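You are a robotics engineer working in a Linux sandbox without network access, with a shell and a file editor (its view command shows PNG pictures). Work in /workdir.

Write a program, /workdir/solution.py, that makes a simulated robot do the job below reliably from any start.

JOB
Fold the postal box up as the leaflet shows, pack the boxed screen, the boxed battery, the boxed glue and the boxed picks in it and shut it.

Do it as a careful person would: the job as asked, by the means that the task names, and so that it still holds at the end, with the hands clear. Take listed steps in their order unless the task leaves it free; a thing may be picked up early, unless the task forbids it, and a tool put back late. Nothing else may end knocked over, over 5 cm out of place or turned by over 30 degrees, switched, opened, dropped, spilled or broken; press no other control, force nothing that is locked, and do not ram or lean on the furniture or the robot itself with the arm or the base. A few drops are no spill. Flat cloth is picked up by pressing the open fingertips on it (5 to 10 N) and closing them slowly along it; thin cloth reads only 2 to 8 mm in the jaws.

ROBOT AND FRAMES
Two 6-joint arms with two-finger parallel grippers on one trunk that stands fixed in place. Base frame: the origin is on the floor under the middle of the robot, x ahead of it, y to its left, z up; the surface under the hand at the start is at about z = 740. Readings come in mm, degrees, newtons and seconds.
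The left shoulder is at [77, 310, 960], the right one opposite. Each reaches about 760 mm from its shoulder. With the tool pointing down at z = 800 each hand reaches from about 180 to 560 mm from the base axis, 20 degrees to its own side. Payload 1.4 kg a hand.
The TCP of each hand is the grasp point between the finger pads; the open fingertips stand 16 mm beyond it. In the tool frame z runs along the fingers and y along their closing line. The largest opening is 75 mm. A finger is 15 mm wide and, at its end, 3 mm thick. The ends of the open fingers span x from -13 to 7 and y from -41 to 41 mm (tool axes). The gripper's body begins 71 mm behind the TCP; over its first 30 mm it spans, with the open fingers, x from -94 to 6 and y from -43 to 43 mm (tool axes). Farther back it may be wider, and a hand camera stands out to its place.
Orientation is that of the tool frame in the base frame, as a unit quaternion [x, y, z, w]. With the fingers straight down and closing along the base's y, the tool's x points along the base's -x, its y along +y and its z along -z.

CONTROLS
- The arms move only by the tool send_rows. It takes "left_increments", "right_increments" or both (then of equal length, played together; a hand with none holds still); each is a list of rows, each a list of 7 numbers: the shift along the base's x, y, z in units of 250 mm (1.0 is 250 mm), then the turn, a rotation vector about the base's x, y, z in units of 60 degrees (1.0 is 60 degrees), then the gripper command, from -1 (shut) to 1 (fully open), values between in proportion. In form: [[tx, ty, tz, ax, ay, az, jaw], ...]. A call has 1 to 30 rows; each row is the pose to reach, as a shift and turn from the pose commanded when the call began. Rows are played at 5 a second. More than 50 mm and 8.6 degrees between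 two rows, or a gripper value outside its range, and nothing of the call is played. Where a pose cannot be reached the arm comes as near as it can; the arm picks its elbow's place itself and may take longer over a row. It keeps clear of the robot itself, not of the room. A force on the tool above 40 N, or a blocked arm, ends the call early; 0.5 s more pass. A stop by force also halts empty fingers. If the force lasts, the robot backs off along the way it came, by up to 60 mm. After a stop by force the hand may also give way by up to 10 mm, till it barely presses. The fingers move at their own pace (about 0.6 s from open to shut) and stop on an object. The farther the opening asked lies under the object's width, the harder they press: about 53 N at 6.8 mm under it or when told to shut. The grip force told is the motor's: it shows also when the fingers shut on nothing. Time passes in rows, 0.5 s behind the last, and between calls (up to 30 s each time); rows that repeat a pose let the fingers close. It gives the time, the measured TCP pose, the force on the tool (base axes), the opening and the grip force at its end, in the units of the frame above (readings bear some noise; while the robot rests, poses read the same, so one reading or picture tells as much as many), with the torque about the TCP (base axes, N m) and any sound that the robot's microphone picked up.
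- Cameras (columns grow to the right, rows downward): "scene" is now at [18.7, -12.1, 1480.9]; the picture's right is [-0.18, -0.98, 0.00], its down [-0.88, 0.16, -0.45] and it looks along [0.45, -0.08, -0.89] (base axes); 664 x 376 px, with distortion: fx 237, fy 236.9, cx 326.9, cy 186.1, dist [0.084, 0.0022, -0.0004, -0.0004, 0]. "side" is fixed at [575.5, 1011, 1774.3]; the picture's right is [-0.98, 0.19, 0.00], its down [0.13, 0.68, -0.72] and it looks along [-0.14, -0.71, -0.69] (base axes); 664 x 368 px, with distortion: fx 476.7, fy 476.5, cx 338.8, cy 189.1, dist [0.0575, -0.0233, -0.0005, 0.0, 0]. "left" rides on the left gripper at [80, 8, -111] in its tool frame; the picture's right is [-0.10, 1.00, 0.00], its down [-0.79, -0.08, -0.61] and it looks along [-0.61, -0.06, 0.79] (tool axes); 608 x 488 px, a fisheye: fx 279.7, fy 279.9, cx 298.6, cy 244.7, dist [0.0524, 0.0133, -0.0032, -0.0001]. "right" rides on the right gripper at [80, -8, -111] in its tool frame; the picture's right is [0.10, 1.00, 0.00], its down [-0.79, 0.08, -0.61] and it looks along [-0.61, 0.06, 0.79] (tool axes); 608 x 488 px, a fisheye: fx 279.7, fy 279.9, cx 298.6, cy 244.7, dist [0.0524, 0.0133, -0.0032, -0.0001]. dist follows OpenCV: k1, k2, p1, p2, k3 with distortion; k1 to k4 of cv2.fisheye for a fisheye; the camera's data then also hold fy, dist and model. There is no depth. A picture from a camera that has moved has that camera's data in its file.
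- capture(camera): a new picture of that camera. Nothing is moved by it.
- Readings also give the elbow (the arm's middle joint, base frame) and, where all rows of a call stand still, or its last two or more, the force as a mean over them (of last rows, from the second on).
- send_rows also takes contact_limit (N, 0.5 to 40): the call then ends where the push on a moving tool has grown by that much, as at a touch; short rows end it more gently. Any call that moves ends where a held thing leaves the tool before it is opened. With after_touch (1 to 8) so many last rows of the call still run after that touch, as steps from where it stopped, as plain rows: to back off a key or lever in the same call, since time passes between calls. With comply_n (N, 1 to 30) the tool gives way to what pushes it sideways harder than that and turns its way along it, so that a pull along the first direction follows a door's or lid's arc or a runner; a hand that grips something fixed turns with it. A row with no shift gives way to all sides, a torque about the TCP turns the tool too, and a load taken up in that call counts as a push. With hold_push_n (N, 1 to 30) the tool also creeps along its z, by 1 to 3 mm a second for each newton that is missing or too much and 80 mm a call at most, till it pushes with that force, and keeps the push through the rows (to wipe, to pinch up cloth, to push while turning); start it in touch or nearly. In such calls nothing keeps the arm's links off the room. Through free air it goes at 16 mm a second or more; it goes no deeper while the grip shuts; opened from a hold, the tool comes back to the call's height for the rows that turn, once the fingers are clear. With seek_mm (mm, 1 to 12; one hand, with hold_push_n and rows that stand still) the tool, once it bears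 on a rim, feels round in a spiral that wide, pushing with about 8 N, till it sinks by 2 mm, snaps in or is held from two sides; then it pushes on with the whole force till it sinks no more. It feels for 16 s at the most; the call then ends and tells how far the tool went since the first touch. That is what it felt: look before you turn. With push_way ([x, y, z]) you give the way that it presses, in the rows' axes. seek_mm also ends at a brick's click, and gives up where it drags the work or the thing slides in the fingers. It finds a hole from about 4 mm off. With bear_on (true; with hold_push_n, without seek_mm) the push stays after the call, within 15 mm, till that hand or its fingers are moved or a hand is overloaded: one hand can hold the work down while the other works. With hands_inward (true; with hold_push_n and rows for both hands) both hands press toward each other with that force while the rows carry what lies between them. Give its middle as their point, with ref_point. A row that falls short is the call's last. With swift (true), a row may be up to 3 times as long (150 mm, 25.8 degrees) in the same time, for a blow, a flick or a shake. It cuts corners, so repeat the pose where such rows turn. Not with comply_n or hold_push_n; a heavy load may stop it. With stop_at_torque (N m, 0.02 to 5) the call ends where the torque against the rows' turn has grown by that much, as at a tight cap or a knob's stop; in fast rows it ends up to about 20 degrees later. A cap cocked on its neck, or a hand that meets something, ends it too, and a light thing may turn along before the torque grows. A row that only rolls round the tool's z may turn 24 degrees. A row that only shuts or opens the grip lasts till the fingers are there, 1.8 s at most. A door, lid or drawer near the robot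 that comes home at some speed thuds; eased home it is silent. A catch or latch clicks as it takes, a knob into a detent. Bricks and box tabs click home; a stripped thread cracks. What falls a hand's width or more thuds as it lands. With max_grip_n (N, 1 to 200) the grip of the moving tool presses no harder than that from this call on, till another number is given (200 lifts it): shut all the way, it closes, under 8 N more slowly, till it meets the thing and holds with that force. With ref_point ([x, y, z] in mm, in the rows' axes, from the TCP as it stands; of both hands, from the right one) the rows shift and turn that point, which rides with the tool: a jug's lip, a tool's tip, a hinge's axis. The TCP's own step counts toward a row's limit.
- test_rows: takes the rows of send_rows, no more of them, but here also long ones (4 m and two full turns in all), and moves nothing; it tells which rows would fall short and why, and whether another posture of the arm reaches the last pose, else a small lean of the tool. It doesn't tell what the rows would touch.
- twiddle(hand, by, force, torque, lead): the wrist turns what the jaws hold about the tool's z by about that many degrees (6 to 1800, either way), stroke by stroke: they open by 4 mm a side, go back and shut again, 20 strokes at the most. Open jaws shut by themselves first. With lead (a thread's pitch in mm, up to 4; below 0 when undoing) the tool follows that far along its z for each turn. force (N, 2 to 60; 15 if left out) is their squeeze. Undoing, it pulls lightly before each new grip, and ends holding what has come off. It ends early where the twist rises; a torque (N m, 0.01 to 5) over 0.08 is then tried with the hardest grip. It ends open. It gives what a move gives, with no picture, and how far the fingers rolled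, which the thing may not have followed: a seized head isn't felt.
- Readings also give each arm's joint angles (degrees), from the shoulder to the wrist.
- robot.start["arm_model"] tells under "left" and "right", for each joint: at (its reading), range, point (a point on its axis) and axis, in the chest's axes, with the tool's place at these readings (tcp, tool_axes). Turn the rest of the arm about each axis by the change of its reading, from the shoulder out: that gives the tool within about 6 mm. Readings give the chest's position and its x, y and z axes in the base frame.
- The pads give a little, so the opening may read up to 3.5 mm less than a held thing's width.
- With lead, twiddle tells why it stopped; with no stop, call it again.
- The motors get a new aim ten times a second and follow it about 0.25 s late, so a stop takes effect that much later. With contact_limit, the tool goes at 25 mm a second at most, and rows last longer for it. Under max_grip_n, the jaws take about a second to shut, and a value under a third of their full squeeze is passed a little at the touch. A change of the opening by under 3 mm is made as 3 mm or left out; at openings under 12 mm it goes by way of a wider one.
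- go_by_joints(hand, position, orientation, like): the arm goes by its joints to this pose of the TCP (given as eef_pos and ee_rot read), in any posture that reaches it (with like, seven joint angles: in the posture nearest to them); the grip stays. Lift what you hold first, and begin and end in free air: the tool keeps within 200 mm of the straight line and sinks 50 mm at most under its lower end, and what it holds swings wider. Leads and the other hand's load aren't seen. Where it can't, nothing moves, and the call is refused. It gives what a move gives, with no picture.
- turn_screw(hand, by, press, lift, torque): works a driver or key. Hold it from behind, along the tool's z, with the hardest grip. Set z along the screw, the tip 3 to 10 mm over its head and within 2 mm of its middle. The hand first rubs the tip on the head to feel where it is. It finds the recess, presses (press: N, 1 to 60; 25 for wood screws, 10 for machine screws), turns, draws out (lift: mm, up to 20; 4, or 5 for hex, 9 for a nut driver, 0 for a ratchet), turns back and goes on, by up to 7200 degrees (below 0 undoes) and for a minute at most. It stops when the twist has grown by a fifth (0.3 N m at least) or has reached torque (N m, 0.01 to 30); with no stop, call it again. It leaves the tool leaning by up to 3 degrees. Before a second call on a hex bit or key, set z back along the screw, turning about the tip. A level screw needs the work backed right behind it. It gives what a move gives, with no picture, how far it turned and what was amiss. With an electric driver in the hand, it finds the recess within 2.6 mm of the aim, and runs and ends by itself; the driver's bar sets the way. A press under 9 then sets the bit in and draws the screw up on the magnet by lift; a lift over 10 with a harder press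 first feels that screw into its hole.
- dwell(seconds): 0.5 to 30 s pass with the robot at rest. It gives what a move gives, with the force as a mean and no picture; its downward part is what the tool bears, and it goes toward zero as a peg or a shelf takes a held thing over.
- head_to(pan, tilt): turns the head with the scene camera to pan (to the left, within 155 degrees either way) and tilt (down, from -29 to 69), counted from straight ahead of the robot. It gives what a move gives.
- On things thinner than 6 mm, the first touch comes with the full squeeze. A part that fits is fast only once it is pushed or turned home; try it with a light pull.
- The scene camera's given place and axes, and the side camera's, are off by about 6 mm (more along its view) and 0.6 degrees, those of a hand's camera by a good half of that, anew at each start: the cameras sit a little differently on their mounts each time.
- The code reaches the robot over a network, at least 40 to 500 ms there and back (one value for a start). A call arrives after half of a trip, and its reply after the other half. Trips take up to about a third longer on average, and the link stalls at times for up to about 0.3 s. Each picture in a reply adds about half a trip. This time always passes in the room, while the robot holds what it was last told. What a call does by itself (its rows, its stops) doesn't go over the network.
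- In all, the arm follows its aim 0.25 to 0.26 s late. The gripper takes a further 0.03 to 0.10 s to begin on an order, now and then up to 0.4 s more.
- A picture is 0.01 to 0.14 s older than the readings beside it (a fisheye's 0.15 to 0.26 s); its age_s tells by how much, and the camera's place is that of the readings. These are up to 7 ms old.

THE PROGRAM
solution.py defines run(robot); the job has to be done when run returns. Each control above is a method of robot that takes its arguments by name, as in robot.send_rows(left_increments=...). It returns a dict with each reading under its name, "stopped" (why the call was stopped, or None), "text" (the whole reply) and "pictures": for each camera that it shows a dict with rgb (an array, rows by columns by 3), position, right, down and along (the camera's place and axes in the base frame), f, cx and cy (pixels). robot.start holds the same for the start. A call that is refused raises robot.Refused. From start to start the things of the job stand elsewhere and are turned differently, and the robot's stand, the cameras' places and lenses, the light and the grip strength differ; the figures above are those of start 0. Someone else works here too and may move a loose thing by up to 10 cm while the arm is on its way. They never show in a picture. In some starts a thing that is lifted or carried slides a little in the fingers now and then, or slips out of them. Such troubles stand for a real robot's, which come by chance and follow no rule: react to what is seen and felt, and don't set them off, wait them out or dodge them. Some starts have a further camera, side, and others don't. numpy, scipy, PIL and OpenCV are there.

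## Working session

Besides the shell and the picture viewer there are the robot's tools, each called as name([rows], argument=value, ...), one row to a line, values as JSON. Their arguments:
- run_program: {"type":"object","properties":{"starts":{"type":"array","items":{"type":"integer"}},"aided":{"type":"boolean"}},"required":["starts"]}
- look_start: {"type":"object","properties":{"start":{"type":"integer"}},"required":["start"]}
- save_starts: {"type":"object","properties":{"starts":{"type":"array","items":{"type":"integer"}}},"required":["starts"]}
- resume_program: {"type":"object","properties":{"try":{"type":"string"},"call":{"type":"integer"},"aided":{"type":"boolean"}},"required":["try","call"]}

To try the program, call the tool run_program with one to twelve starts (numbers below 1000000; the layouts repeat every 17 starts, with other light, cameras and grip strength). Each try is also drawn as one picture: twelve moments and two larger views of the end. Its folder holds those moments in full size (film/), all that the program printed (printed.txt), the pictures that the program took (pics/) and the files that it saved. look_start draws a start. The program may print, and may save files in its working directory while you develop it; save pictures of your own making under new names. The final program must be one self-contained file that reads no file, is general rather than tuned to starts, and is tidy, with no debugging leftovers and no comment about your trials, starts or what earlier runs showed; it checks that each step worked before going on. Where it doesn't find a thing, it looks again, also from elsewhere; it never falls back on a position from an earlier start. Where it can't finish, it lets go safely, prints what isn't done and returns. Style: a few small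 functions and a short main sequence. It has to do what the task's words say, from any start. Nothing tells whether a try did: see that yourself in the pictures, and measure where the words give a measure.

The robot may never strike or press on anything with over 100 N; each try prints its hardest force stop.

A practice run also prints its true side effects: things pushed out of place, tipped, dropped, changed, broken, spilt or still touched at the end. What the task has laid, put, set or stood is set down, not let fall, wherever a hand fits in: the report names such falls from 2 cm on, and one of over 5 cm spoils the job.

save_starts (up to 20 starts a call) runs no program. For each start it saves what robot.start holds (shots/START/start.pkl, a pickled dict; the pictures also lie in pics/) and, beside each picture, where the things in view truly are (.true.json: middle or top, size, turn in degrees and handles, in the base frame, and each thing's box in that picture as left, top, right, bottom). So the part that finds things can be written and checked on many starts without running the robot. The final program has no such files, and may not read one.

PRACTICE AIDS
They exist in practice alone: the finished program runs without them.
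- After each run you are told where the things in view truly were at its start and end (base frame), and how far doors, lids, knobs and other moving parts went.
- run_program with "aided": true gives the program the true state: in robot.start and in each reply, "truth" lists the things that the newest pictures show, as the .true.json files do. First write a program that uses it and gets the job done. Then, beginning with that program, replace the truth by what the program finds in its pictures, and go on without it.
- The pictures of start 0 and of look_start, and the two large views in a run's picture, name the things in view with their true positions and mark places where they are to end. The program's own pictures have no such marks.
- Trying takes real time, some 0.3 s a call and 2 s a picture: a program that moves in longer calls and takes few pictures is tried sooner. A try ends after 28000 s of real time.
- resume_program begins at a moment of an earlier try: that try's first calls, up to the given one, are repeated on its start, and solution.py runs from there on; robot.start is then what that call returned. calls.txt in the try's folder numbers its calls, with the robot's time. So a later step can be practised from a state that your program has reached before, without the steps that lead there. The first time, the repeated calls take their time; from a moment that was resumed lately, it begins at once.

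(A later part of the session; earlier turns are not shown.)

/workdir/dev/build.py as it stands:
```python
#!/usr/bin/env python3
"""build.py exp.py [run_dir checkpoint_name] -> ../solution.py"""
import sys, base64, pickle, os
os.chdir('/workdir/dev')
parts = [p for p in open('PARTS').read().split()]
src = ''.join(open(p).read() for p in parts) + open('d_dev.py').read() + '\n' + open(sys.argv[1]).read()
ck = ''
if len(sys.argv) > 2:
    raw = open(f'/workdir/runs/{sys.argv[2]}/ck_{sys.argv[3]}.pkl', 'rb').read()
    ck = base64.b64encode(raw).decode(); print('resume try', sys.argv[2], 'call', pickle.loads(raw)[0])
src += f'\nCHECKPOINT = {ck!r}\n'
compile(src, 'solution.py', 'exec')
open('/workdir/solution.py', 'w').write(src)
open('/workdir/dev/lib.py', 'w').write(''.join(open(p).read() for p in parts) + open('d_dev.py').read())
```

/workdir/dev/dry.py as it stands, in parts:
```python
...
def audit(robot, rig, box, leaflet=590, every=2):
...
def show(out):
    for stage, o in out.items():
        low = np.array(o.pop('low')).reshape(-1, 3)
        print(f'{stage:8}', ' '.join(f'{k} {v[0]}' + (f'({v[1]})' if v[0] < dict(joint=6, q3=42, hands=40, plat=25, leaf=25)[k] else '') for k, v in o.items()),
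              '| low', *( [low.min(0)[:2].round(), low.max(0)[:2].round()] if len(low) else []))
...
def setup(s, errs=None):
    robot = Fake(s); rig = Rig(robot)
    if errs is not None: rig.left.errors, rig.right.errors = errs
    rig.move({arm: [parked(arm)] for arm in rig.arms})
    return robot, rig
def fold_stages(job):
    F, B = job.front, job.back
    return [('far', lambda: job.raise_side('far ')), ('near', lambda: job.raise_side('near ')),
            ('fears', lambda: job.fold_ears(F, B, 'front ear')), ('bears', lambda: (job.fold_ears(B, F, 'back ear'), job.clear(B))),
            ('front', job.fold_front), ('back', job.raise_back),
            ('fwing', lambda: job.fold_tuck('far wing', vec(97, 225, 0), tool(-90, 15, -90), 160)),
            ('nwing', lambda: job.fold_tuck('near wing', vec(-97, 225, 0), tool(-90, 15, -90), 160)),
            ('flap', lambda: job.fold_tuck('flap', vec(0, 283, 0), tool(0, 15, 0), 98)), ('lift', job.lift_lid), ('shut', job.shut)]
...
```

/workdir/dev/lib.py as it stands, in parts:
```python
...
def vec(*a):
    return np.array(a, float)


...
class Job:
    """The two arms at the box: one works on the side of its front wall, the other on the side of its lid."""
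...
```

```bash
cd /workdir/dev && cat d_dev.py; cat lg; cat off.py; cat vw.py; cat dry.py; cat dry2.py; cat t6.py; ls /workdir/runs | tail -20
```

```text
# ================================================================ development harness
import sys, pickle, base64, traceback, time
np.set_printoptions(precision=1, suppress=True, linewidth=220)
SHORT = {'back wall': 'B', 'lid': 'L', 'right lid wing': 'Wr', 'left lid wing': 'Wl', 'right back ear': 'EBr', 'left back ear': 'EBl', 'lid flap': 'FL',
         'right side': 'Sr', 'left side': 'Sl', 'front wall': 'F', 'right front ear': 'EFr', 'left front ear': 'EFl', 'wall top': 'T', 'inner wall': 'I'}

class Tap:
    """Counts and logs the calls."""
    def __init__(self, robot, n=0):
        self.r, self.n, self.start, self.Refused = robot, n, robot.start, robot.Refused
        self.views = []; self.truth = None; self.last = robot.start
    def __getattr__(self, name):
        def call(**kw):
            rep = getattr(self.r, name)(**kw); self.n += 1
            if name == 'capture': self.truth = rep.get('truth')
            elif name != 'test_rows':
                self.last = rep
                if rep.get('stopped'): print(f'   [{self.n}] stopped:', rep['stopped'][:40] if 'as was asked' in rep['stopped'] else rep['stopped'][:250])
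                for k in rep:
                    if k not in self.start and k not in ('truth', 'taken') and 'joints allow' not in k and 'mean force' not in k: print(f'   [{self.n}]', k, str(rep[k])[:250])
            return rep
        return call

def truth_line(truth):
    if not truth: return ''
    a = {SHORT[t['name'][11:]]: t['now'] for t in truth if 'now' in t}
    b = [f"box {t['centre']} {t['yaw']:.0f} t{t['tilt']:.0f}" for t in truth if t['name'] == 'postal box']
    return ' '.join(b) + ' ' + ' '.join(f'{k}={a[k]:.0f}' for k in sorted(a) if abs(a[k]) > 0.6)

_look = Rig.look
def look(self, arm=None):
    v = _look(self, arm)
    if isinstance(self.robot, Tap):
        ok, buf = cv2.imencode('.png', v.rgb)
        self.robot.views.append(dict(n=self.robot.n, hand=arm.hand if arm else None, png=buf.tobytes(), data={k: x for k, x in v.data.items() if k != 'rgb'},
                                 place=v.place, axes=v.axes, truth=self.robot.truth, read=self.robot.last and {k: x for k, x in self.robot.last.items() if k not in ('pictures', 'truth', 'text')},
                                 errors=[a.errors for a in self.arms] + [self.scene_errors]))
    return v
Rig.look = look

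def snap(rig, tag, *arms, side=False):
    """Pictures for the log, with the truth."""
    seen = {}
    if side:
        try: rig.robot.capture(camera='side'); seen.update({t['name']: t for t in rig.robot.truth or []})
        except rig.robot.Refused: pass
    for a in arms or [None]:
        rig.look(a); seen.update({t['name']: t for t in rig.robot.truth or []})
    print(f'[{rig.robot.n}] {tag}:', truth_line(list(seen.values())))
    return seen

def mark(rig, name, state):
    robot = rig.robot; rig.robot = None
    open(f'ck_{name}.pkl', 'wb').write(pickle.dumps((robot.n, freeze(state))))
    rig.robot = robot
    print(f'[{robot.n}] checkpoint {name}')

def freeze(o, memo=None):
    memo = {} if memo is None else memo
    if id(o) in memo: return memo[id(o)]
    if type(o).__name__ in ('Rig', 'Arm', 'Chain', 'Job', 'Box', 'Packer'):
        d = memo[id(o)] = {'__cls__': type(o).__name__}
        d.update({k: freeze(v, memo) for k, v in o.__dict__.items()}); return d
    if type(o).__name__ == 'View': return None
    if type(o).__name__ == 'Step': return {'__step__': tuple(o)}
    if type(o).__name__ == 'Item': return '@' + o.name
    if isinstance(o, (list, tuple)): return type(o)(freeze(v, memo) for v in o)
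    if isinstance(o, dict): return {freeze(k): freeze(v, memo) for k, v in o.items()}
    return o

def thaw(o, memo=None):
    memo = {} if memo is None else memo
    if id(o) in memo: return memo[id(o)]
    if isinstance(o, dict) and '__step__' in o: return Step(*o['__step__'])
    if isinstance(o, dict) and '__cls__' in o:
        x = memo[id(o)] = object.__new__(globals()[o['__cls__']])
        x.__dict__.update({k: thaw(v, memo) for k, v in o.items() if k != '__cls__'}); return x
    if isinstance(o, str) and o[:1] == '@': return next(i for i in ITEMS if i.name == o[1:])
    if isinstance(o, (list, tuple)): return type(o)(thaw(v, memo) for v in o)
    if isinstance(o, dict): return {thaw(k): thaw(v, memo) for k, v in o.items()}
    return o

def run(robot):
    old = sys.stdout; sys.stdout = open('log.txt', 'w')
    n, state = (0, None) if not CHECKPOINT else pickle.loads(base64.b64decode(CHECKPOINT))
    tap = Tap(robot, n)
    try:
        main(tap, thaw(state))
    except Exception:
        traceback.print_exc(file=sys.stdout)
    finally:
        sys.stdout.close(); sys.stdout = old
        pickle.dump(tap.views, open('views.pkl', 'wb'))

def _box(lo, hi, n=(5, 5, 3)):
    return np.stack(np.meshgrid(*[np.linspace(a, b, k) for a, b, k in zip(lo, hi, n)]), -1).reshape(-1, 3)
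def hand_cloud(opening):
    f = [(x, s * (opening / 2 + t), -d) for d, t, x0 in ((0, 1.5, -5), (20, 6, -22), (40, 16, -39), (62, 28, -57)) for x in (x0, (x0 + 6) / 2, 6) for s in (-1, 1)]
    f = np.array(f, float); f[:, 1] = f[:, 1].clip(-55, 55)
    return np.vstack([f, _box((-94, -50, -117), (6, 50, -87), (7, 7, 3)), _box((-79, -35, -215), (-9, 35, -117), (4, 4, 6)), _box((68, -22, -148), (105, 22, -112), (3, 3, 3)), _box((6, -8, -130), (70, 8, -115), (4, 2, 2))])
def arm_cloud(arm, p, R, opening):
    """p, R: motor TCP pose."""
    q = arm.chain.inverse(p, R)
    if q is None: return p[None], -99
    pts = arm.chain.forward(q)[2]
    fore = pts[2] + np.linspace(0.3, 1, 6)[:, None] * (pts[3] - pts[2])
    fore = (fore[:, None] + 35 * np.vstack([np.eye(3), -np.eye(3)])).reshape(-1, 3)
    return np.vstack([hand_cloud(opening) @ R.T + p + R @ TIP, fore]), np.minimum(q - arm.chain.limits[:, 0], arm.chain.limits[:, 1] - q).min()
_play = Rig.play
def play(self, tracks, options):
    from scipy.spatial import cKDTree
    worst = [999, 999, 999]
    n = len(next(iter(tracks.values())))
    for k in sorted({*range(0, n, 2), n - 1}):
        cl = []
        for a in self.arms:
            c, m = arm_cloud(a, *(a.motor_pose(*tracks[a][k][:2]) if a in tracks else a.aim), a.opening); cl.append(c)
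            if a in tracks:
                d = np.maximum(c - [150, 999, 855], [0, -999, 770] - c).clip(0)
                worst[1], worst[2] = min(worst[1], np.linalg.norm(d, axis=1).min()), min(worst[2], m)
        worst[0] = min(worst[0], cKDTree(cl[0]).query(cl[1])[0].min())
    if worst[0] < 35 or worst[1] < 20 or worst[2] < 2.5: print(f'   [{self.robot.n + 1}] TIGHT hands {worst[0]:.0f} platform {worst[1]:.0f} joints {worst[2]:.0f}')
    return _play(self, tracks, options)
Rig.play = play


def local_names(box):
    n, f = ('r', 'l') if box.side > 0 else ('l', 'r')
    d = {'B': 'back', 'L': 'lid', 'FL': 'flap', 'F': 'front', 'T': 'top', 'I': 'inner'}
    for k, name in (('S', 'side'), ('EF', 'front ear'), ('EB', 'back ear'), ('W', 'wing')):
        d[k + n], d[k + f] = 'near ' + name, 'far ' + name
    return d
def true_angles(box, truth):
    names = local_names(box)
    return {names[SHORT[t['name'][11:]]]: t['now'] for t in truth or [] if 'now' in t}
def abbr(n): return ''.join(w[0] for w in n.split()).upper() if ' ' in n else n
def true_box(truth):
    return ' '.join(f"{t['centre'][0]:.0f},{t['centre'][1]:.0f},{t['centre'][2]:.0f} {t['yaw']:.0f} t{t['tilt']:.0f}" for t in truth or [] if t['name'] == 'postal box')
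def report(job, view, box, share):
    t = true_angles(box, job.rig.robot.truth)
    print(f'[{job.rig.robot.n}] look {box.origin} {box.turn:.1f} q{share:.2f} | {true_box(job.rig.robot.truth)} |',
          ' '.join(f"{abbr(n)} {a:.0f}/{t[n]:.0f}" if n in t else f'{abbr(n)} {a:.0f}' for n, a in box.angles.items() if abs(a) > 0.6 or abs(t.get(n, 0)) > 0.6))
NOTES = True
def note(job, arm, text, cams=None):
    if not NOTES: return
    t = {}; last = job.rig.robot.last
    for a in cams or [arm]:
        job.rig.look(a); t.update(true_angles(job.box, job.rig.robot.truth))
    print(f'[{job.rig.robot.n}] {text}: tip {job.tip(arm)} F {job.box.axes.T @ arm.force} w {arm.width:.1f} g {last[arm.hand + "_finger_force"]:.0f} | {true_box(job.rig.robot.truth)} |',
          ' '.join(f'{abbr(n)} {a:.0f}' for n, a in t.items() if abs(a) > 0.6))

def log(*a): print(*a, flush=True)
def report_item(packer, tag, item, miss, spot):
    t = [t for t in packer.rig.robot.truth or [] if t['name'] == 'boxed ' + item.name]
    if spot is None and tag == 'scan': return
    print(f'[{packer.rig.robot.n}] {tag} {item.name} miss {miss:.1f} {spot} |', t and f"{t[0]['centre']} {wrap(2 * (t[0]['yaw'] + 90)) / 2} t{t[0]['tilt']}")
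#!/bin/bash
cd /workdir/runs; d=${1:-$(ls -dt * | head -1)}; echo $d; grep -v 'the force on the tool changed by' $d/log.txt | grep -v '^blank\|^ \[\|^    [~^]\|^Traceback\|in run$\|main(tap' | cut -c1-${W:-220}
from lib import *
import lib
def load(run):
    s = int(run.split('start')[1].split('_')[0]) % 17
    st = pickle.load(open(f'/workdir/shots/{s}/start.pkl', 'rb'))
    class R: start = st
    rig = Rig(R); out = []
    for e in pickle.load(open(f'/workdir/runs/{run}/views.pkl', 'rb')):
        if e['read']: rig.take(e['read'])
        rig.left.errors, rig.right.errors, rig.scene_errors = [np.r_[x, np.zeros(5)] if len(x) == 16 else x for x in e['errors']]
        pic = dict(e['data'], rgb=cv2.imdecode(np.frombuffer(e['png'], np.uint8), 1))
        v = View(pic, rig, getattr(rig, e['hand']) if e['hand'] else None); v.n = e['n']; v.truth = e['truth']
        out.append(v)
    return rig, out
def tile(ims, cols, path='/tmp/a.png'):
    H = max(i.shape[0] for i in ims); W = max(i.shape[1] for i in ims)
    m = np.zeros((H*((len(ims)+cols-1)//cols), W*cols, 3), np.uint8)
    for k, i in enumerate(ims): m[(k//cols)*H:(k//cols)*H+i.shape[0], (k%cols)*W:(k%cols)*W+i.shape[1]] = i
    cv2.imwrite(path, m[:, :, ::-1])
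def overlay(v, box, sc=1.0):
    im = cv2.resize(np.ascontiguousarray(v.rgb), None, fx=sc, fy=sc, interpolation=cv2.INTER_CUBIC)
    P = box.placed(box.edges(v.place))[0]
    for u in v.project(P): cv2.circle(im, tuple(np.round(((u + .5) * sc - .5) * 16).astype(int).tolist()), 14, (255, 0, 0), -1, cv2.LINE_AA, 4)
    cv2.putText(im, str(v.n), (4, 16), 0, 0.55, (255, 0, 0), 2)
    return im
#!/usr/bin/env python3
"""vw.py run cols scale [crop x0,y0,x1,y1|-] n1 n2 ... : pictures by call number (ranges a-b)"""
import sys, pickle, cv2, numpy as np, os, glob
run = sys.argv[1]
if run == '.': run = os.path.basename(max(glob.glob('/workdir/runs/*'), key=os.path.getmtime))
cols, sc, crop = int(sys.argv[2]), float(sys.argv[3]), sys.argv[4]
V = pickle.load(open(f'/workdir/runs/{run}/views.pkl', 'rb')); ims = []
for a in sys.argv[5:]:
    only = None
    if a[0] in 'slr': only, a = a[0], a[1:]
    lo, hi = (list(map(int, a.split('-'))) * 2)[:2]
    for e in V:
        if lo <= e['n'] <= hi and (not only or (e['hand'] or 's')[0] == only):
            im = cv2.imdecode(np.frombuffer(e['png'], np.uint8), 1)[:, :, ::-1]
            if crop != '-': x0, y0, x1, y1 = map(int, crop.split(',')); im = im[y0:y1, x0:x1]
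            s = sc
            if crop == '-' and not e['hand']: im = im[40:290, 180:490]; s = sc * 1.95
            im = cv2.resize(np.ascontiguousarray(im), None, fx=s, fy=s, interpolation=cv2.INTER_CUBIC if s > 1 else cv2.INTER_AREA)
            cv2.putText(im, f"{e['n']} {e['hand'] or ''}", (4, 16), 0, 0.55, (0, 0, 255), 2); ims.append(im)
H = max(i.shape[0] for i in ims); W = max(i.shape[1] for i in ims)
m = np.zeros((H*((len(ims)+cols-1)//cols), W*cols, 3), np.uint8)
for k, i in enumerate(ims): m[(k//cols)*H:(k//cols)*H+i.shape[0], (k%cols)*W:(k%cols)*W+i.shape[1]] = i
cv2.imwrite('/tmp/a.png', m); print(len(ims), m.shape)
"""Kinematic dry run: the arms follow their rows exactly; nothing is seen."""
from off import *
import lib, sys
from scipy.spatial import cKDTree
from t6 import truth
lib.NOTES = False
lib.Rig.play = lib._play
lib.log = lambda *a: None
class Fake:
    Refused = RuntimeError
    def __init__(self, s):
        self.start = pickle.load(open(f'/workdir/shots/{s}/start.pkl', 'rb')); self.n = 0; self.t = 0
        self.chains = {h: Chain(self.start, h) for h in HANDS}
        self.state = {h: [np.array(self.start[h + '_eef_pos']), Rotation.from_quat(self.start[h + '_ee_rot']).as_matrix(), 75.] for h in HANDS}
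        self.rec = []; self.stage = ''; self.width = None; self.truth = None
    def reply(self):
        r = {'stopped': None, 't': self.t, 'heard': 'click click'}
        for h, (p, R, w) in self.state.items():
            q = self.chains[h].inverse(p, R)
            r.update({h + '_eef_pos': p, h + '_ee_rot': Rotation.from_matrix(R).as_quat(), h + '_joint angles': np.insert(q, 2, 0), h + '_contact_force': np.zeros(3), h + '_width': w, h + '_finger_force': 0})
        self.last = r; self.n += 1; self.t += 0.9
        return r
    def send_rows(self, **kw):
        base = {h: list(s) for h, s in self.state.items()}
        rows = {h: kw[h + '_increments'] for h in HANDS if h + '_increments' in kw}
        n = len(next(iter(rows.values()))); assert n <= 30
        for k in range(n):
            for h in rows:
                r = np.array(rows[h][k]); p, R = base[h][0] + r[:3] * 250, rot(r[3:6] * 60) @ base[h][1]
                d, a = np.linalg.norm(p - self.state[h][0]), np.linalg.norm(rotvec(R @ self.state[h][1].T))
                assert d <= 50 and a <= 8.6, (self.stage, d, a)
                w = (r[6] + 1) * 37.5
                if w < 1 and base[h][2] > 1 and kw.get('max_grip_n') in (14, 10): w = self.width or base[h][2] - 6
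                self.state[h] = [p, R, w]
            self.t += 0.2
            self.rec.append((self.stage, tuple(rows), {h: tuple(s) for h, s in self.state.items()}, sys._getframe(1)))
            self.rec[-1] = self.rec[-1][:3] + (where(),)
        return self.reply()
    def go_by_joints(self, **kw): return self.reply()
    def head_to(self, **kw): return self.reply()
    def dwell(self, seconds): self.t += seconds; return self.reply()
def where():
    f = sys._getframe(2); names = []
    while f:
        if f.f_code.co_name not in ('play', 'move', 'follow', 'go', 'travel', 'together', '<lambda>', '<module>', 'attempt'): names.append(f'{f.f_code.co_name}:{f.f_lineno}')
        f = f.f_back
    return names[0]
def audit(robot, rig, box, leaflet=590, every=2):
    out = {}
    for stage, moving, st, src in robot.rec[::every]:
        o = out.setdefault(stage, dict(joint=(99, ''), q3=(999, ''), hands=(999, ''), plat=(999, ''), leaf=(999, ''), low=[]))
        cl = {}
        for a in rig.arms:
            p, R, w = st[a.hand]; cl[a.hand], m = arm_cloud(a, p, R, w)
            if a.hand in moving:
                c = cl[a.hand]; q = a.chain.inverse(p, R)
                tp, tR = a.true_pose((p, R), q); tc = hand_cloud(w) @ tR.T + tp
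                d = np.maximum(c - [150, 999, 855], [0, -999, 770] - c).clip(0)
                inside = (tc[:, 1] > -220) & (tc[:, 1] < 350)
                leaf = ((leaflet + (tc[:, 2] - TABLE) * np.tan(np.radians(27)) - tc[:, 0]) * cos(27))[inside].min(initial=999)
                for k, v in (('joint', m), ('q3', q[2]), ('plat', np.linalg.norm(d, axis=1).min()), ('leaf', leaf)): o[k] = min(o[k], (round(float(v)), src))
                o['low'] += list(box.local(tc[tc[:, 2] < TABLE + 24]))
        o['hands'] = min(o['hands'], (round(cKDTree(cl['left']).query(cl['right'])[0].min()), src))
    return out
def show(out):
    for stage, o in out.items():
        low = np.array(o.pop('low')).reshape(-1, 3)
        print(f'{stage:8}', ' '.join(f'{k} {v[0]}' + (f'({v[1]})' if v[0] < dict(joint=6, q3=42, hands=40, plat=25, leaf=25)[k] else '') for k, v in o.items()),
              '| low', *( [low.min(0)[:2].round(), low.max(0)[:2].round()] if len(low) else []))
def fake_see(self, arm, **ranges):
    for name, (lo, hi) in ranges.items():
        self.box.angles[name] = {'side': 87, 'ear': 86 if hi > 100 else -22}.get(name.split()[-1], (lo + hi) / 2) if hi > 45 or lo < 0 else 12
lib.Job.see = fake_see
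def setup(s, errs=None):
    robot = Fake(s); rig = Rig(robot)
    if errs is not None: rig.left.errors, rig.right.errors = errs
    rig.move({arm: [parked(arm)] for arm in rig.arms})
    return robot, rig
def fold_stages(job):
    F, B = job.front, job.back
    return [('far', lambda: job.raise_side('far ')), ('near', lambda: job.raise_side('near ')),
            ('fears', lambda: job.fold_ears(F, B, 'front ear')), ('bears', lambda: (job.fold_ears(B, F, 'back ear'), job.clear(B))),
            ('front', job.fold_front), ('back', job.raise_back),
            ('fwing', lambda: job.fold_tuck('far wing', vec(97, 225, 0), tool(-90, 15, -90), 160)),
            ('nwing', lambda: job.fold_tuck('near wing', vec(-97, 225, 0), tool(-90, 15, -90), 160)),
            ('flap', lambda: job.fold_tuck('flap', vec(0, 283, 0), tool(0, 15, 0), 98)), ('lift', job.lift_lid), ('shut', job.shut)]
if __name__ == '__main__':
    for x in map(float, sys.argv[1:]):
        robot, rig = setup(3); job = Job(rig, vec(x, 0, 180))
        for name, stage in fold_stages(job):
            robot.stage = name
            try: stage()
            except (Halt, StopIteration) as e: print(name, repr(e), traceback.extract_tb(e.__traceback__)[2][1:3])
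        print('x', x, 'calls', robot.n, 't', round(robot.t)); show(audit(robot, rig, job.box))
from dry import *
from multiprocessing import Pool
def one(k):
    rng = np.random.default_rng(k)
    robot, rig = setup(3)
    for a in rig.arms: a.errors = Arm.PRIOR + Arm.SPREAD * rng.normal(size=21) * 0.9
    job = Job(rig, vec(X0 + rng.normal() * 3, rng.normal() * 3, 180 * (k % 2) + rng.normal())); fails = []
    for name, stage in fold_stages(job):
        robot.stage = name
        try: stage()
        except (Halt, StopIteration, AssertionError) as e: fails.append((name, str(e)[-24:], [f'{f.name}:{f.lineno}' for f in traceback.extract_tb(e.__traceback__)[2:5]]))
    return k, fails
X0 = float(sys.argv[1])
with Pool(8) as p:
    for k, fails in p.map(one, range(int(sys.argv[2]))):
        for f in fails: print(k, *f)
from off import *
import json,glob
def truth(s):
    T={}
    for f in glob.glob(f'/workdir/shots/{s}/pics/*.true.json'):
        d=json.load(open(f))
        for t in (d if isinstance(d,list) else d.get('things',d.get('truth'))): T[t['name']]=t
    return T
if __name__=='__main__':
  out={}
  for s in range(17):
    st = pickle.load(open(f'/workdir/shots/{s}/start.pkl','rb'))
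    class R: start = st
    rig=Rig(R); v=View(st['pictures']['scene'],rig,None); T=truth(s)
    def col(t,k=0.7,dx=0):
        g=np.stack(np.meshgrid(np.linspace(-.5,.5,15)*t['size'][0]*k,np.linspace(-.5,.5,15)*t['size'][1]*k,[0]),-1).reshape(15,15,3)
        P=g@rot(Z*t['yaw']).T+t['centre']+Z*t['size'][2]/2+X*dx
        return v.sample(v.rgb,P).reshape(-1,3).astype(float)+1
    w=np.percentile(col(T['postal box']),80,axis=0)
    for n in ('screen','battery','glue','picks'):
        c=np.median(col(T['boxed '+n]),0); out.setdefault(n,[]).append(np.log(c/w))
    c=np.percentile(col(T['boxed screen'],dx=110),70,axis=0); out.setdefault('wood',[]).append(np.log(c/w))
    out.setdefault('white',[]).append(np.log(w/200))
  np.set_printoptions(precision=2)
  for n,a in out.items():
    a=np.array(a); print(n); print(' r-g',a[:,0]-a[:,1]); print(' b-g',a[:,2]-a[:,1]); print(' g',a[:,1])
045_start3
046_start3
047_start3
048_start3
049_start3
050_start3
051_start14
051_start16
051_start5
051_start9
052_start5
053_start5
054_start0
054_start12
054_start16
054_start3
054_start5
054_start9
055_start0
056_start3
```

```bash
cd /workdir/dev && W=230 ./lg 054_start3 | cut -c1-200 | head -150
```

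```text
054_start3
[37] checkpoint room
[39] scan screen miss 0.8 [356.9 480.7 740.  162.7] | [368.0, 476.0, 749.0] -18.0 t0
[39] scan battery miss 1.1 [456.  261.8 740.  171.5] | [463.0, 255.0, 749.0] -11.0 t0
[41] scan glue miss 0.7 [ 470.1 -463.8  740.     4.8] | [468.0, -470.0, 750.0] 4.0 t0
[41] scan picks miss 0.7 [ 319.8 -379.8  740.   136.7] | [319.0, -384.0, 748.0] -43.0 t0
[43] close picks miss 0.5 [ 320.1 -380.2  740.   137.2] | [319.0, -384.0, 748.0] -43.0 t0
[46] grip picks w 44.0 err [ 0.  -0.9  0.5] lean 0.0
[49] put picks w 44.0 err [-0.4 -0.5  0.6] [-1.2  0.   2. ]
[51] close picks miss 0.5 [ 329.4 -465.8  740.   180.7] | [327.0, -470.0, 748.0] -1.0 t0
[53] close battery miss 0.7 [455.6 261.1 740.  170.6] | [463.0, 255.0, 749.0] -11.0 t0
[56] grip battery w 51.5 err [-1.  -0.2  0.8] lean 0.0
[59] put battery w 51.5 err [-0.7 -0.5  0.6] [-0.1  0.7  2.3]
[61] close battery miss 0.6 [341.9 330.6 740.  180.5] | [350.0, 326.0, 749.0] 0.0 t0
[63] checkpoint centre
[65] look [386.2   5.7 740.3] 2.8 q0.95 | 392,3,741 -178 t0 | 
[72] look [385.6   6.8 739.6] 2.8 q0.95 | 391,3,742 -178 t0 | 
[79] look [385.2   5.8 739.5] 2.7 q0.95 | 391,2,742 -178 t0 | 
[84] checkpoint far
[96] look [388.4   8.6 739.6] 2.0 q0.98 | 394,2,742 -179 t0 | FS 4/8
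[107] look [389.8   6.4 741.2] 2.2 q0.89 | 393,2,742 -179 t0 | FS 85/84 FFE -35/-34 FBE -33
[107] checkpoint near
[119] look [386.    7.7 740.5] 2.4 q0.91 | 391,2,742 -178 t0 | NS 15/18 FS 85/84 FFE -34/-34 FBE -34
[130] look [387.7   7.4 740.8] 2.5 q0.84 | 391,3,742 -178 t0 | NS 76/76 NFE -6/-5 NBE -50 FS 84/84 FFE -34/-34 FBE -34
[140] look [386.3   8.9 740.3] 2.4 q0.83 | 391,3,742 -178 t0 | NS 87/88 NFE -41/-39 NBE -50 FS 84/84 FFE -35/-34 FBE -33
[140] checkpoint fears
[160] look [385.8   7.1 740.2] 2.7 q0.85 | 391,4,742 -178 t0 | NS 88/89 NFE 85/85 NBE -49 FS 85/85 FFE 86/85 FBE -33
[160] checkpoint bears
   [174] TIGHT hands 35 platform 86 joints 41
[180] look [385.4   7.2 740.3] 2.4 q0.95 | 391,3,742 -178 t0 | NS 88/89 NFE 86/85 NBE 86/86 FS 85/85 FFE 86/85 FBE 84/85
[181] checkpoint front
[193] look [384.3   9.6 740. ] 2.5 q0.94 | 391,7,742 -178 t0 | top 8/3 inner 0/7 NS 88/89 NFE 86/85 NBE 87 FS 86/85 FFE 85/84 FBE 85
   [207] stopped: stopped in row 8 (left hand): the held thing left the tool; the commanded pose is now the measured one
   [207] stopped in row 8 (left hand) the held thing left the tool; the commanded pose is now the measured one
   [214] heard click, click
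[226] look [385.4  10.  740. ] 2.8 q0.97 | 391,7,742 -178 t0 | front 87/89 top 94/94 inner 85/85 NS 89/90 NFE 90/90 NBE 87 FS 90/90 FFE 90/90 FBE 86
[227] checkpoint back
[239] look [386.3   9.1 739.8] 2.5 q0.92 | 391,5,742 -178 t0 | front 88/89 top 94/94 inner 85/85 flap 9/16 NS 88 NFE 90 NBE 84/86 FS 90 FFE 90 FBE 83/85
[256] look [385.3   9.6 739.7] 2.5 q0.92 | 391,5,741 -178 t0 | front 88/89 top 94/94 inner 85/85 back 3/4 flap 10/20 NS 88 NFE 90 NBE 84/86 FS 90 FFE 90 FBE 83/85
[256] checkpoint fwing
[268] look [388.8   9.1 739.7] 2.5 q0.94 | 393,5,741 -178 t0 | front 89/89 top 94/94 inner 85/85 back 3/4 lid 0/-1 flap 18/20 NS 90 NFE 90 NBE 81/86 FS 90 FFE 90 FBE 81/85 FW 11/17
[280] look [388.2   9.4 740. ] 2.6 q0.96 | 393,4,741 -178 t0 | front 89/89 top 94/94 inner 85/85 back 4/5 flap 22/20 NS 90 NFE 90 NBE 81/86 FS 90 FFE 90 FBE 81/85 FW 88/89
[280] checkpoint nwing
[292] look [388.6   8.6 739.9] 2.3 q0.96 | 392,4,741 -178 t0 | front 91/89 top 94/94 inner 85/85 back 4/5 lid 0/-1 flap 22/20 NS 91 NFE 90 NBE 81/86 NW 16/17 FS 90 FFE 90 FBE 82/85 FW 88/89
[304] look [388.    9.  740.5] 2.5 q0.80 | 392,4,741 -178 t0 | front 91/89 top 94/94 inner 85/85 back 4/5 flap 23/20 NS 90 NFE 90 NBE 81/86 NW 111/86 FS 90 FFE 90 FBE 82/85 FW 88/89
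[304] checkpoint flap
[316] look [385.5   9.5 740.7] 2.8 q0.73 | 392,4,741 -178 t0 | front 90/89 top 94/94 inner 85/85 back 4/5 lid 0/-1 flap 25/24 NS 89 NFE 90 NBE 83/86 NW 110/86 FS 90 FFE 90 FBE 81/85 FW 88/89
[327] look [386.7   8.9 741.3] 2.6 q0.89 | 392,4,741 -178 t0 | front 90/89 top 94/94 inner 85/85 back 4/6 flap 51/51 NS 89 NFE 90 NBE 83/86 NW 99/86 FS 90 FFE 90 FBE 81/85 FW 89/89
[327] checkpoint lift
[340] look [386.8   7.1 739.3] 2.7 q0.92 | 392,4,741 -178 t0 | front 87/89 top 94/94 inner 85/85 back 36 lid 8/5 flap 50/51 NS 89/90 NFE 90/90 NBE 85 NW 99 FS 89/90 FFE 90/90 FBE 85/86 FW 87
[341] checkpoint screen
[343] close screen miss 0.4 [358.4 481.1 740.  162.8] | [368.0, 476.0, 749.0] -18.0 t0
[346] grip screen w 57.8 err [-0.7 -0.7  0.5] lean 0.0
[348] look [386.7   5.8 739.4] 2.6 q0.78 | 392,4,741 -178 t0 | front 86/89 top 94/94 inner 85/85 back 36/38 lid 8/5 flap 51/51 NS 89 NFE 90 NBE 86/86 NW 99 FS 90/90 FFE 90 FBE 85/86 FW 87/89
[348] held at [412.3 -30.3 819.4] screen miss 0.9 [413.9 -30.1 819.4   2. ] | [416.0, -34.0, 828.0] 2.0 t3
[351] put screen w 57.8 err [-0.3  0.3 -0.6] [1.6 0.  3.8]
[353] close screen miss 0.4 [411.1 -30.9 743.    2.2] | [415.0, -34.0, 752.0] 2.0 t0
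[354] checkpoint battery
[356] close battery miss 0.7 [341.5 331.2 740.    1.2] | [350.0, 326.0, 749.0] 0.0 t0
[359] grip battery w 51.7 err [-0.3 -0.1 -0. ] lean 0.0
[361] look [386.7   6.6 739.5] 2.6 q0.99 | 392,4,741 -178 t0 | front 87/89 top 94/94 inner 85/85 back 39/38 lid 5 flap 51/51 NS 87/90 NFE 90/90 NBE 86 NW 99 FS 89/90 FFE 90/90 FBE 86/85 FW 89
[361] held at [435.9  35.4 819.2] battery miss 0.7 [436.3  36.4 819.2   2.3] | [442.0, 31.0, 828.0] 1.0 t1
[364] put battery w 51.7 err [-0.3  0.7 -0.1] [ 1.2 -0.9  3.5]
[366] close battery miss 0.5 [434.9  36.7 743.    2. ] | [439.0, 33.0, 752.0] 1.0 t0
[367] checkpoint glue
[369] close glue miss 0.4 [ 470.9 -463.3  740.     4.3] | [468.0, -470.0, 750.0] 4.0 t0
[372] grip glue w 23.4 err [ 0.  -0.6  0.5] lean 0.0
[374] look [388.    7.2 739.8] 2.4 q0.91 | 392,4,741 -178 t0 | front 88/89 top 94/94 inner 85/85 back 40/38 lid 4 flap 51 NS 88/90 NFE 90/90 NBE 86/86 NW 99/86 FS 89 FFE 90/90 FBE 84/85 FW 89
[374] held at [319.2  -2.3 818.7] glue miss 0.4 [318.3  -3.7 818.7  92.7] | [323.0, -6.0, 828.0] -88.0 t1
[377] put glue w 23.4 err [-0.   0.7  0.5] [-0.8 -0.8  4.6]
[379] close glue miss 1.2 [321.3   2.8 743.   95.3] | [324.0, -4.0, 753.0] -88.0 t0
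[380] checkpoint picks
[382] close picks miss 0.5 [ 329.7 -464.9  740.   180.7] | [327.0, -470.0, 748.0] -1.0 t0
[385] grip picks w 44.2 err [-1.   0.7  0.2] lean 0.0
[387] look [388.3   6.4 739.9] 2.4 q0.87 | 392,4,741 -178 t0 | front 89/89 top 94/94 inner 85/85 back 42/38 lid 4 flap 51 NS 89/90 NFE 90/90 NBE 86/86 NW 99 FS 89/90 FFE 90/90 FBE 86/85 FW 89
[387] held at [360.2  33.7 819.8] picks miss 0.5 [359.3  34.5 819.8  93.1] | [364.0, 30.0, 829.0] -88.0 t1
[390] put picks w 44.2 err [-0.3 -0.1 -0.9] [-2.2 -1.2  1.4]
[392] close picks miss 0.5 [361.6  36.5 743.   93. ] | [366.0, 32.0, 751.0] -88.0 t0
[393] checkpoint shut
[401] look [385.1   6.  740.8] 2.4 q0.94 | 392,4,741 -178 t0 | front 88/89 top 94/94 inner 85 back 93/90 lid 52/54 flap 50/51 NS 89/90 NFE 90 NBE 86/90 NW 99/88 FS 89 FFE 90 FBE 86/90 FW 89/89
[409] look [386.3   8.9 740.8] 2.8 q0.95 | 393,5,741 -178 t0 | front 88/89 top 94/94 inner 85/85 back 87 lid 94/95 flap 85/85 NS 93 NFE 90/90 NBE 86 NW 99/88 FS 93/90 FFE 90/90 FBE 86 FW 89/88
DONE 1315.0
```

```bash
cd /workdir/dev && python3 build.py full.py && cat > dry4.py <<'E'
from dry import *
for a in sys.argv[1:]:
    x, y = map(float, a.split(','))
    robot, rig = setup(3); job = Job(rig, vec(x, y, 180))
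    for name, stage in fold_stages(job):
        robot.stage = name
        try: stage()
        except (Halt, StopIteration) as e: print(name, repr(e), traceback.extract_tb(e.__traceback__)[2][1:3])
    print('x', x, y, 'F is', job.front.hand, 'calls', robot.n, 't', round(robot.t)); show(audit(robot, rig, job.box))
E
python3 dry4.py 400,0 400,50 400,90; cat /workdir/runs/056_start3/log.txt | head -30
```

```text
x 400.0 0.0 F is left calls 240 t 770
         joint 6 q3 81 hands 516 plat 172 leaf 326 | low
far      joint 9 q3 32(push_over:920) hands 52 plat 97 leaf 26 | low [ -54. -108.] [168. 145.]
near     joint 12 q3 61 hands 52 plat 29 leaf 95 | low [-206.  -60.] [ 62. 174.]
fears    joint 3(turn_ear:967) q3 48 hands 47 plat 49 leaf 45 | low [-29.  59.] [ 38. 149.]
bears    joint 3(turn_ear:967) q3 47 hands 46 plat 49 leaf 45 | low [ -29. -149.] [ 38. -59.]
front    joint 11 q3 58 hands 53 plat 85 leaf 122 | low [ -47. -263.] [ 37. 108.]
back     joint 8 q3 76 hands 66 plat 87 leaf 132 | low [-44. -45.] [ 37. 405.]
fwing    joint 15 q3 60 hands 65 plat 101 leaf 40 | low [-54.  15.] [156. 249.]
nwing    joint 19 q3 69 hands 66 plat 27 leaf 132 | low [-207.   15.] [ 53. 237.]
flap     joint 16 q3 69 hands 71 plat 101 leaf 132 | low [-54.  15.] [ 51. 355.]
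lift     joint 9 q3 46 hands 49 plat 115 leaf 132 | low [-38. -45.] [ 19. 348.]
shut     joint 8 q3 52 hands 58 plat 126 leaf 124 | low [-23. -83.] [-12. -80.]
x 400.0 50.0 F is left calls 240 t 771
         joint 6 q3 81 hands 516 plat 172 leaf 326 | low
far      joint 9 q3 47 hands 63 plat 95 leaf 26 | low [ -57. -104.] [166. 149.]
near     joint 13 q3 69 hands 52 plat 20(pinch_up:898) leaf 96 | low [-213.  -58.] [ 93. 177.]
fears    joint 3(turn_ear:967) q3 60 hands 50 plat 49 leaf 45 | low [-32.  59.] [ 37. 183.]
bears    joint 3(turn_ear:967) q3 37(turn_ear:967) hands 44 plat 53 leaf 59 | low [ -25. -146.] [ 40. -59.]
front    joint 11 q3 64 hands 61 plat 85 leaf 122 | low [ -47. -263.] [ 56. 141.]
back     joint 13 q3 70 hands 59 plat 87 leaf 132 | low [-44. -43.] [ 37. 401.]
fwing    joint 14 q3 55 hands 59 plat 101 leaf 38 | low [-53.  24.] [153. 256.]
nwing    joint 18 q3 82 hands 60 plat 22(pinch_up:901) leaf 133 | low [-212.   24.] [ 51. 242.]
flap     joint 15 q3 75 hands 67 plat 101 leaf 133 | low [-53.  24.] [ 49. 360.]
lift     joint 10 q3 55 hands 45 plat 116 leaf 132 | low [-36. -43.] [ 19. 348.]
shut     joint 9 q3 59 hands 57 plat 126 leaf 123 | low [-27. -83.] [-10. 109.]
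bears StopIteration() (980, 'fold_ears')
x 400.0 90.0 F is left calls 223 t 716
         joint 6 q3 81 hands 516 plat 172 leaf 326 | low
far      joint 9 q3 47 hands 51 plat 93 leaf 26 | low [-59. -97.] [168. 182.]
near     joint 16 q3 78 hands 54 plat 18(pinch_up:898) leaf 96 | low [-215.  -56.] [ 93. 180.]
fears    joint 3(turn_ear:967) q3 67 hands 53 plat 43 leaf 45 | low [-34.  59.] [ 66. 186.]
bears    joint 21 q3 79 hands 240 plat 128 leaf 113 | low [ -22. -145.] [ 43. -59.]
front    joint 13 q3 71 hands 66 plat 85 leaf 122 | low [ -47. -259.] [ 56. 144.]
back     joint 11 q3 64 hands 53 plat 86 leaf 131 | low [-46. -41.] [ 37. 401.]
fwing    joint 11 q3 44 hands 54 plat 102 leaf 38 | low [-52.  27.] [155. 261.]
nwing    joint 16 q3 78 hands 56 plat 24(pinch_up:901) leaf 133 | low [-210.   27.] [ 50. 245.]
flap     joint 13 q3 70 hands 63 plat 102 leaf 133 | low [-52.  27.] [ 51. 370.]
lift     joint 9 q3 59 hands 43 plat 117 leaf 131 | low [-35. -41.] [ 19. 348.]
shut     joint 12 q3 65 hands 56 plat 125 leaf 121 | low [-28. -83.] [ -8. 110.]
near pinch_up:890 d58 left left hand would fall short: row 17, 18, 19 (row 17: the arm would meet the robot's body; short by 7.0 mm and 0.0 degrees; no clear posture reaches the last pose from here)
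near pinch_up:892 d29 left left hand would fall short: row 10, 11, 12, 13, 14, 15, 16, 17, 18, 19 (row 10: the arm would meet the robot's body; short by 8.0 mm and 0.0 degrees; no clear posture reaches the last pose from here)
near pinch_up:894 d29 left left hand would fall short: row 10, 11, 12, 13, 14, 15, 16, 17, 18, 19 (row 10: the arm would meet the robot's body; short by 8.0 mm and 0.0 degrees; no clear posture reaches the last pose from here)
near pinch_up:898 d12 left left hand would fall short: row 6, 7, 8, 9, 10, 11, 12, 13, 14, 15, 16, 17, 18, 19 (row 6: the arm would meet the robot's body; short by 6.0 mm and 0.0 degrees; no clear posture reaches the last pose from here)
near pinch_up:901 d15 left left hand would fall short: row 7, 8, 9, 10, 11, 12, 13, 14, 15, 16, 17, 18, 19 (row 7: the arm would meet the robot's body; short by 8.0 mm and 0.0 degrees; no clear posture reaches the last pose from here)
near pinch_up:903 d19 left left hand would fall short: row 7, 8, 9, 10, 11, 12, 13, 14, 15, 16, 17, 18, 19 (row 7: the arm would meet the robot's body; short by 4.0 mm and 0.0 degrees; no clear posture reaches the last pose from here)
near look:868 d22 left left hand would fall short: row 9, 10, 11, 12, 13, 14, 15, 16, 17, 18, 19 (row 9: the arm would meet the robot's body; short by 3.0 mm and 0.0 degrees; no clear posture reaches the last pose from here)
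near push_over:920 d51 left left hand would fall short: row 14, 15, 16, 17, 18, 19 (row 14: the arm would meet the robot's body; short by 6.0 mm and 0.0 degrees; no clear posture reaches the last pose from here; it does with the tool turned by [1.0, 29.0, -5.0] degrees about the base axes)
near push_over:921 d55 left left hand would fall short: row 15, 16, 17, 18, 19 (row 15: the arm would meet the robot's body; short by 8.0 mm and 0.0 degrees; no clear posture reaches the last pose from here; it does with the tool turned by [1.0, 29.0, -5.0] degrees about the base axes)
fears turn_ear:966 d32 left left hand would fall short: row 12, 13, 14, 15, 16, 17, 18, 19 (row 12: the arm would meet the robot's body; short by 7.0 mm and 0.0 degrees; no clear posture reaches the last pose from here)
bears turn_ear:966 d32 right right hand would fall short: row 12, 13, 14, 15, 16, 17, 18, 19 (row 12: the arm would meet the robot's body; short by 6.0 mm and 0.0 degrees; no clear posture reaches the last pose from here)
nwing pinch_up:892 d28 right right hand would fall short: row 9, 10, 11, 12, 13, 14, 15, 16, 17, 18, 19 (row 9: the arm would meet the robot's body; short by 4.0 mm and 0.0 degrees; no clear posture reaches the last pose from here)
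nwing pinch_up:894 d28 right right hand would fall short: row 9, 10, 11, 12, 13, 14, 15, 16, 17, 18, 19 (row 9: the arm would meet the robot's body; short by 4.0 mm and 0.0 degrees; no clear posture reaches the last pose from here)
nwing pinch_up:898 d8 right right hand would fall short: row 4, 5, 6, 7, 8, 9, 10, 11, 12, 13, 14, 15, 16, 17, 18, 19 (row 4: the arm would meet the robot's body; short by 3.0 mm and 0.0 degrees; no clear posture reaches the last pose from here)
nwing pinch_up:901 d11 right right hand would fall short: row 6, 7, 8, 9, 10, 11, 12, 13, 14, 15, 16, 17, 18, 19 (row 6: the arm would meet the robot's body; short by 7.0 mm and 0.0 degrees; no clear posture reaches the last pose from here)
nwing pinch_up:903 d16 right right hand would fall short: row 7, 8, 9, 10, 11, 12, 13, 14, 15, 16, 17, 18, 19 (row 7: the arm would meet the robot's body; short by 7.0 mm and 0.0 degrees; no clear posture reaches the last pose from here)
nwing look:868 d21 right right hand would fall short: row 9, 10, 11, 12, 13, 14, 15, 16, 17, 18, 19 (row 9: the arm would meet the robot's body; short by 5.0 mm and 0.0 degrees; no clear posture reaches the last pose from here)
```

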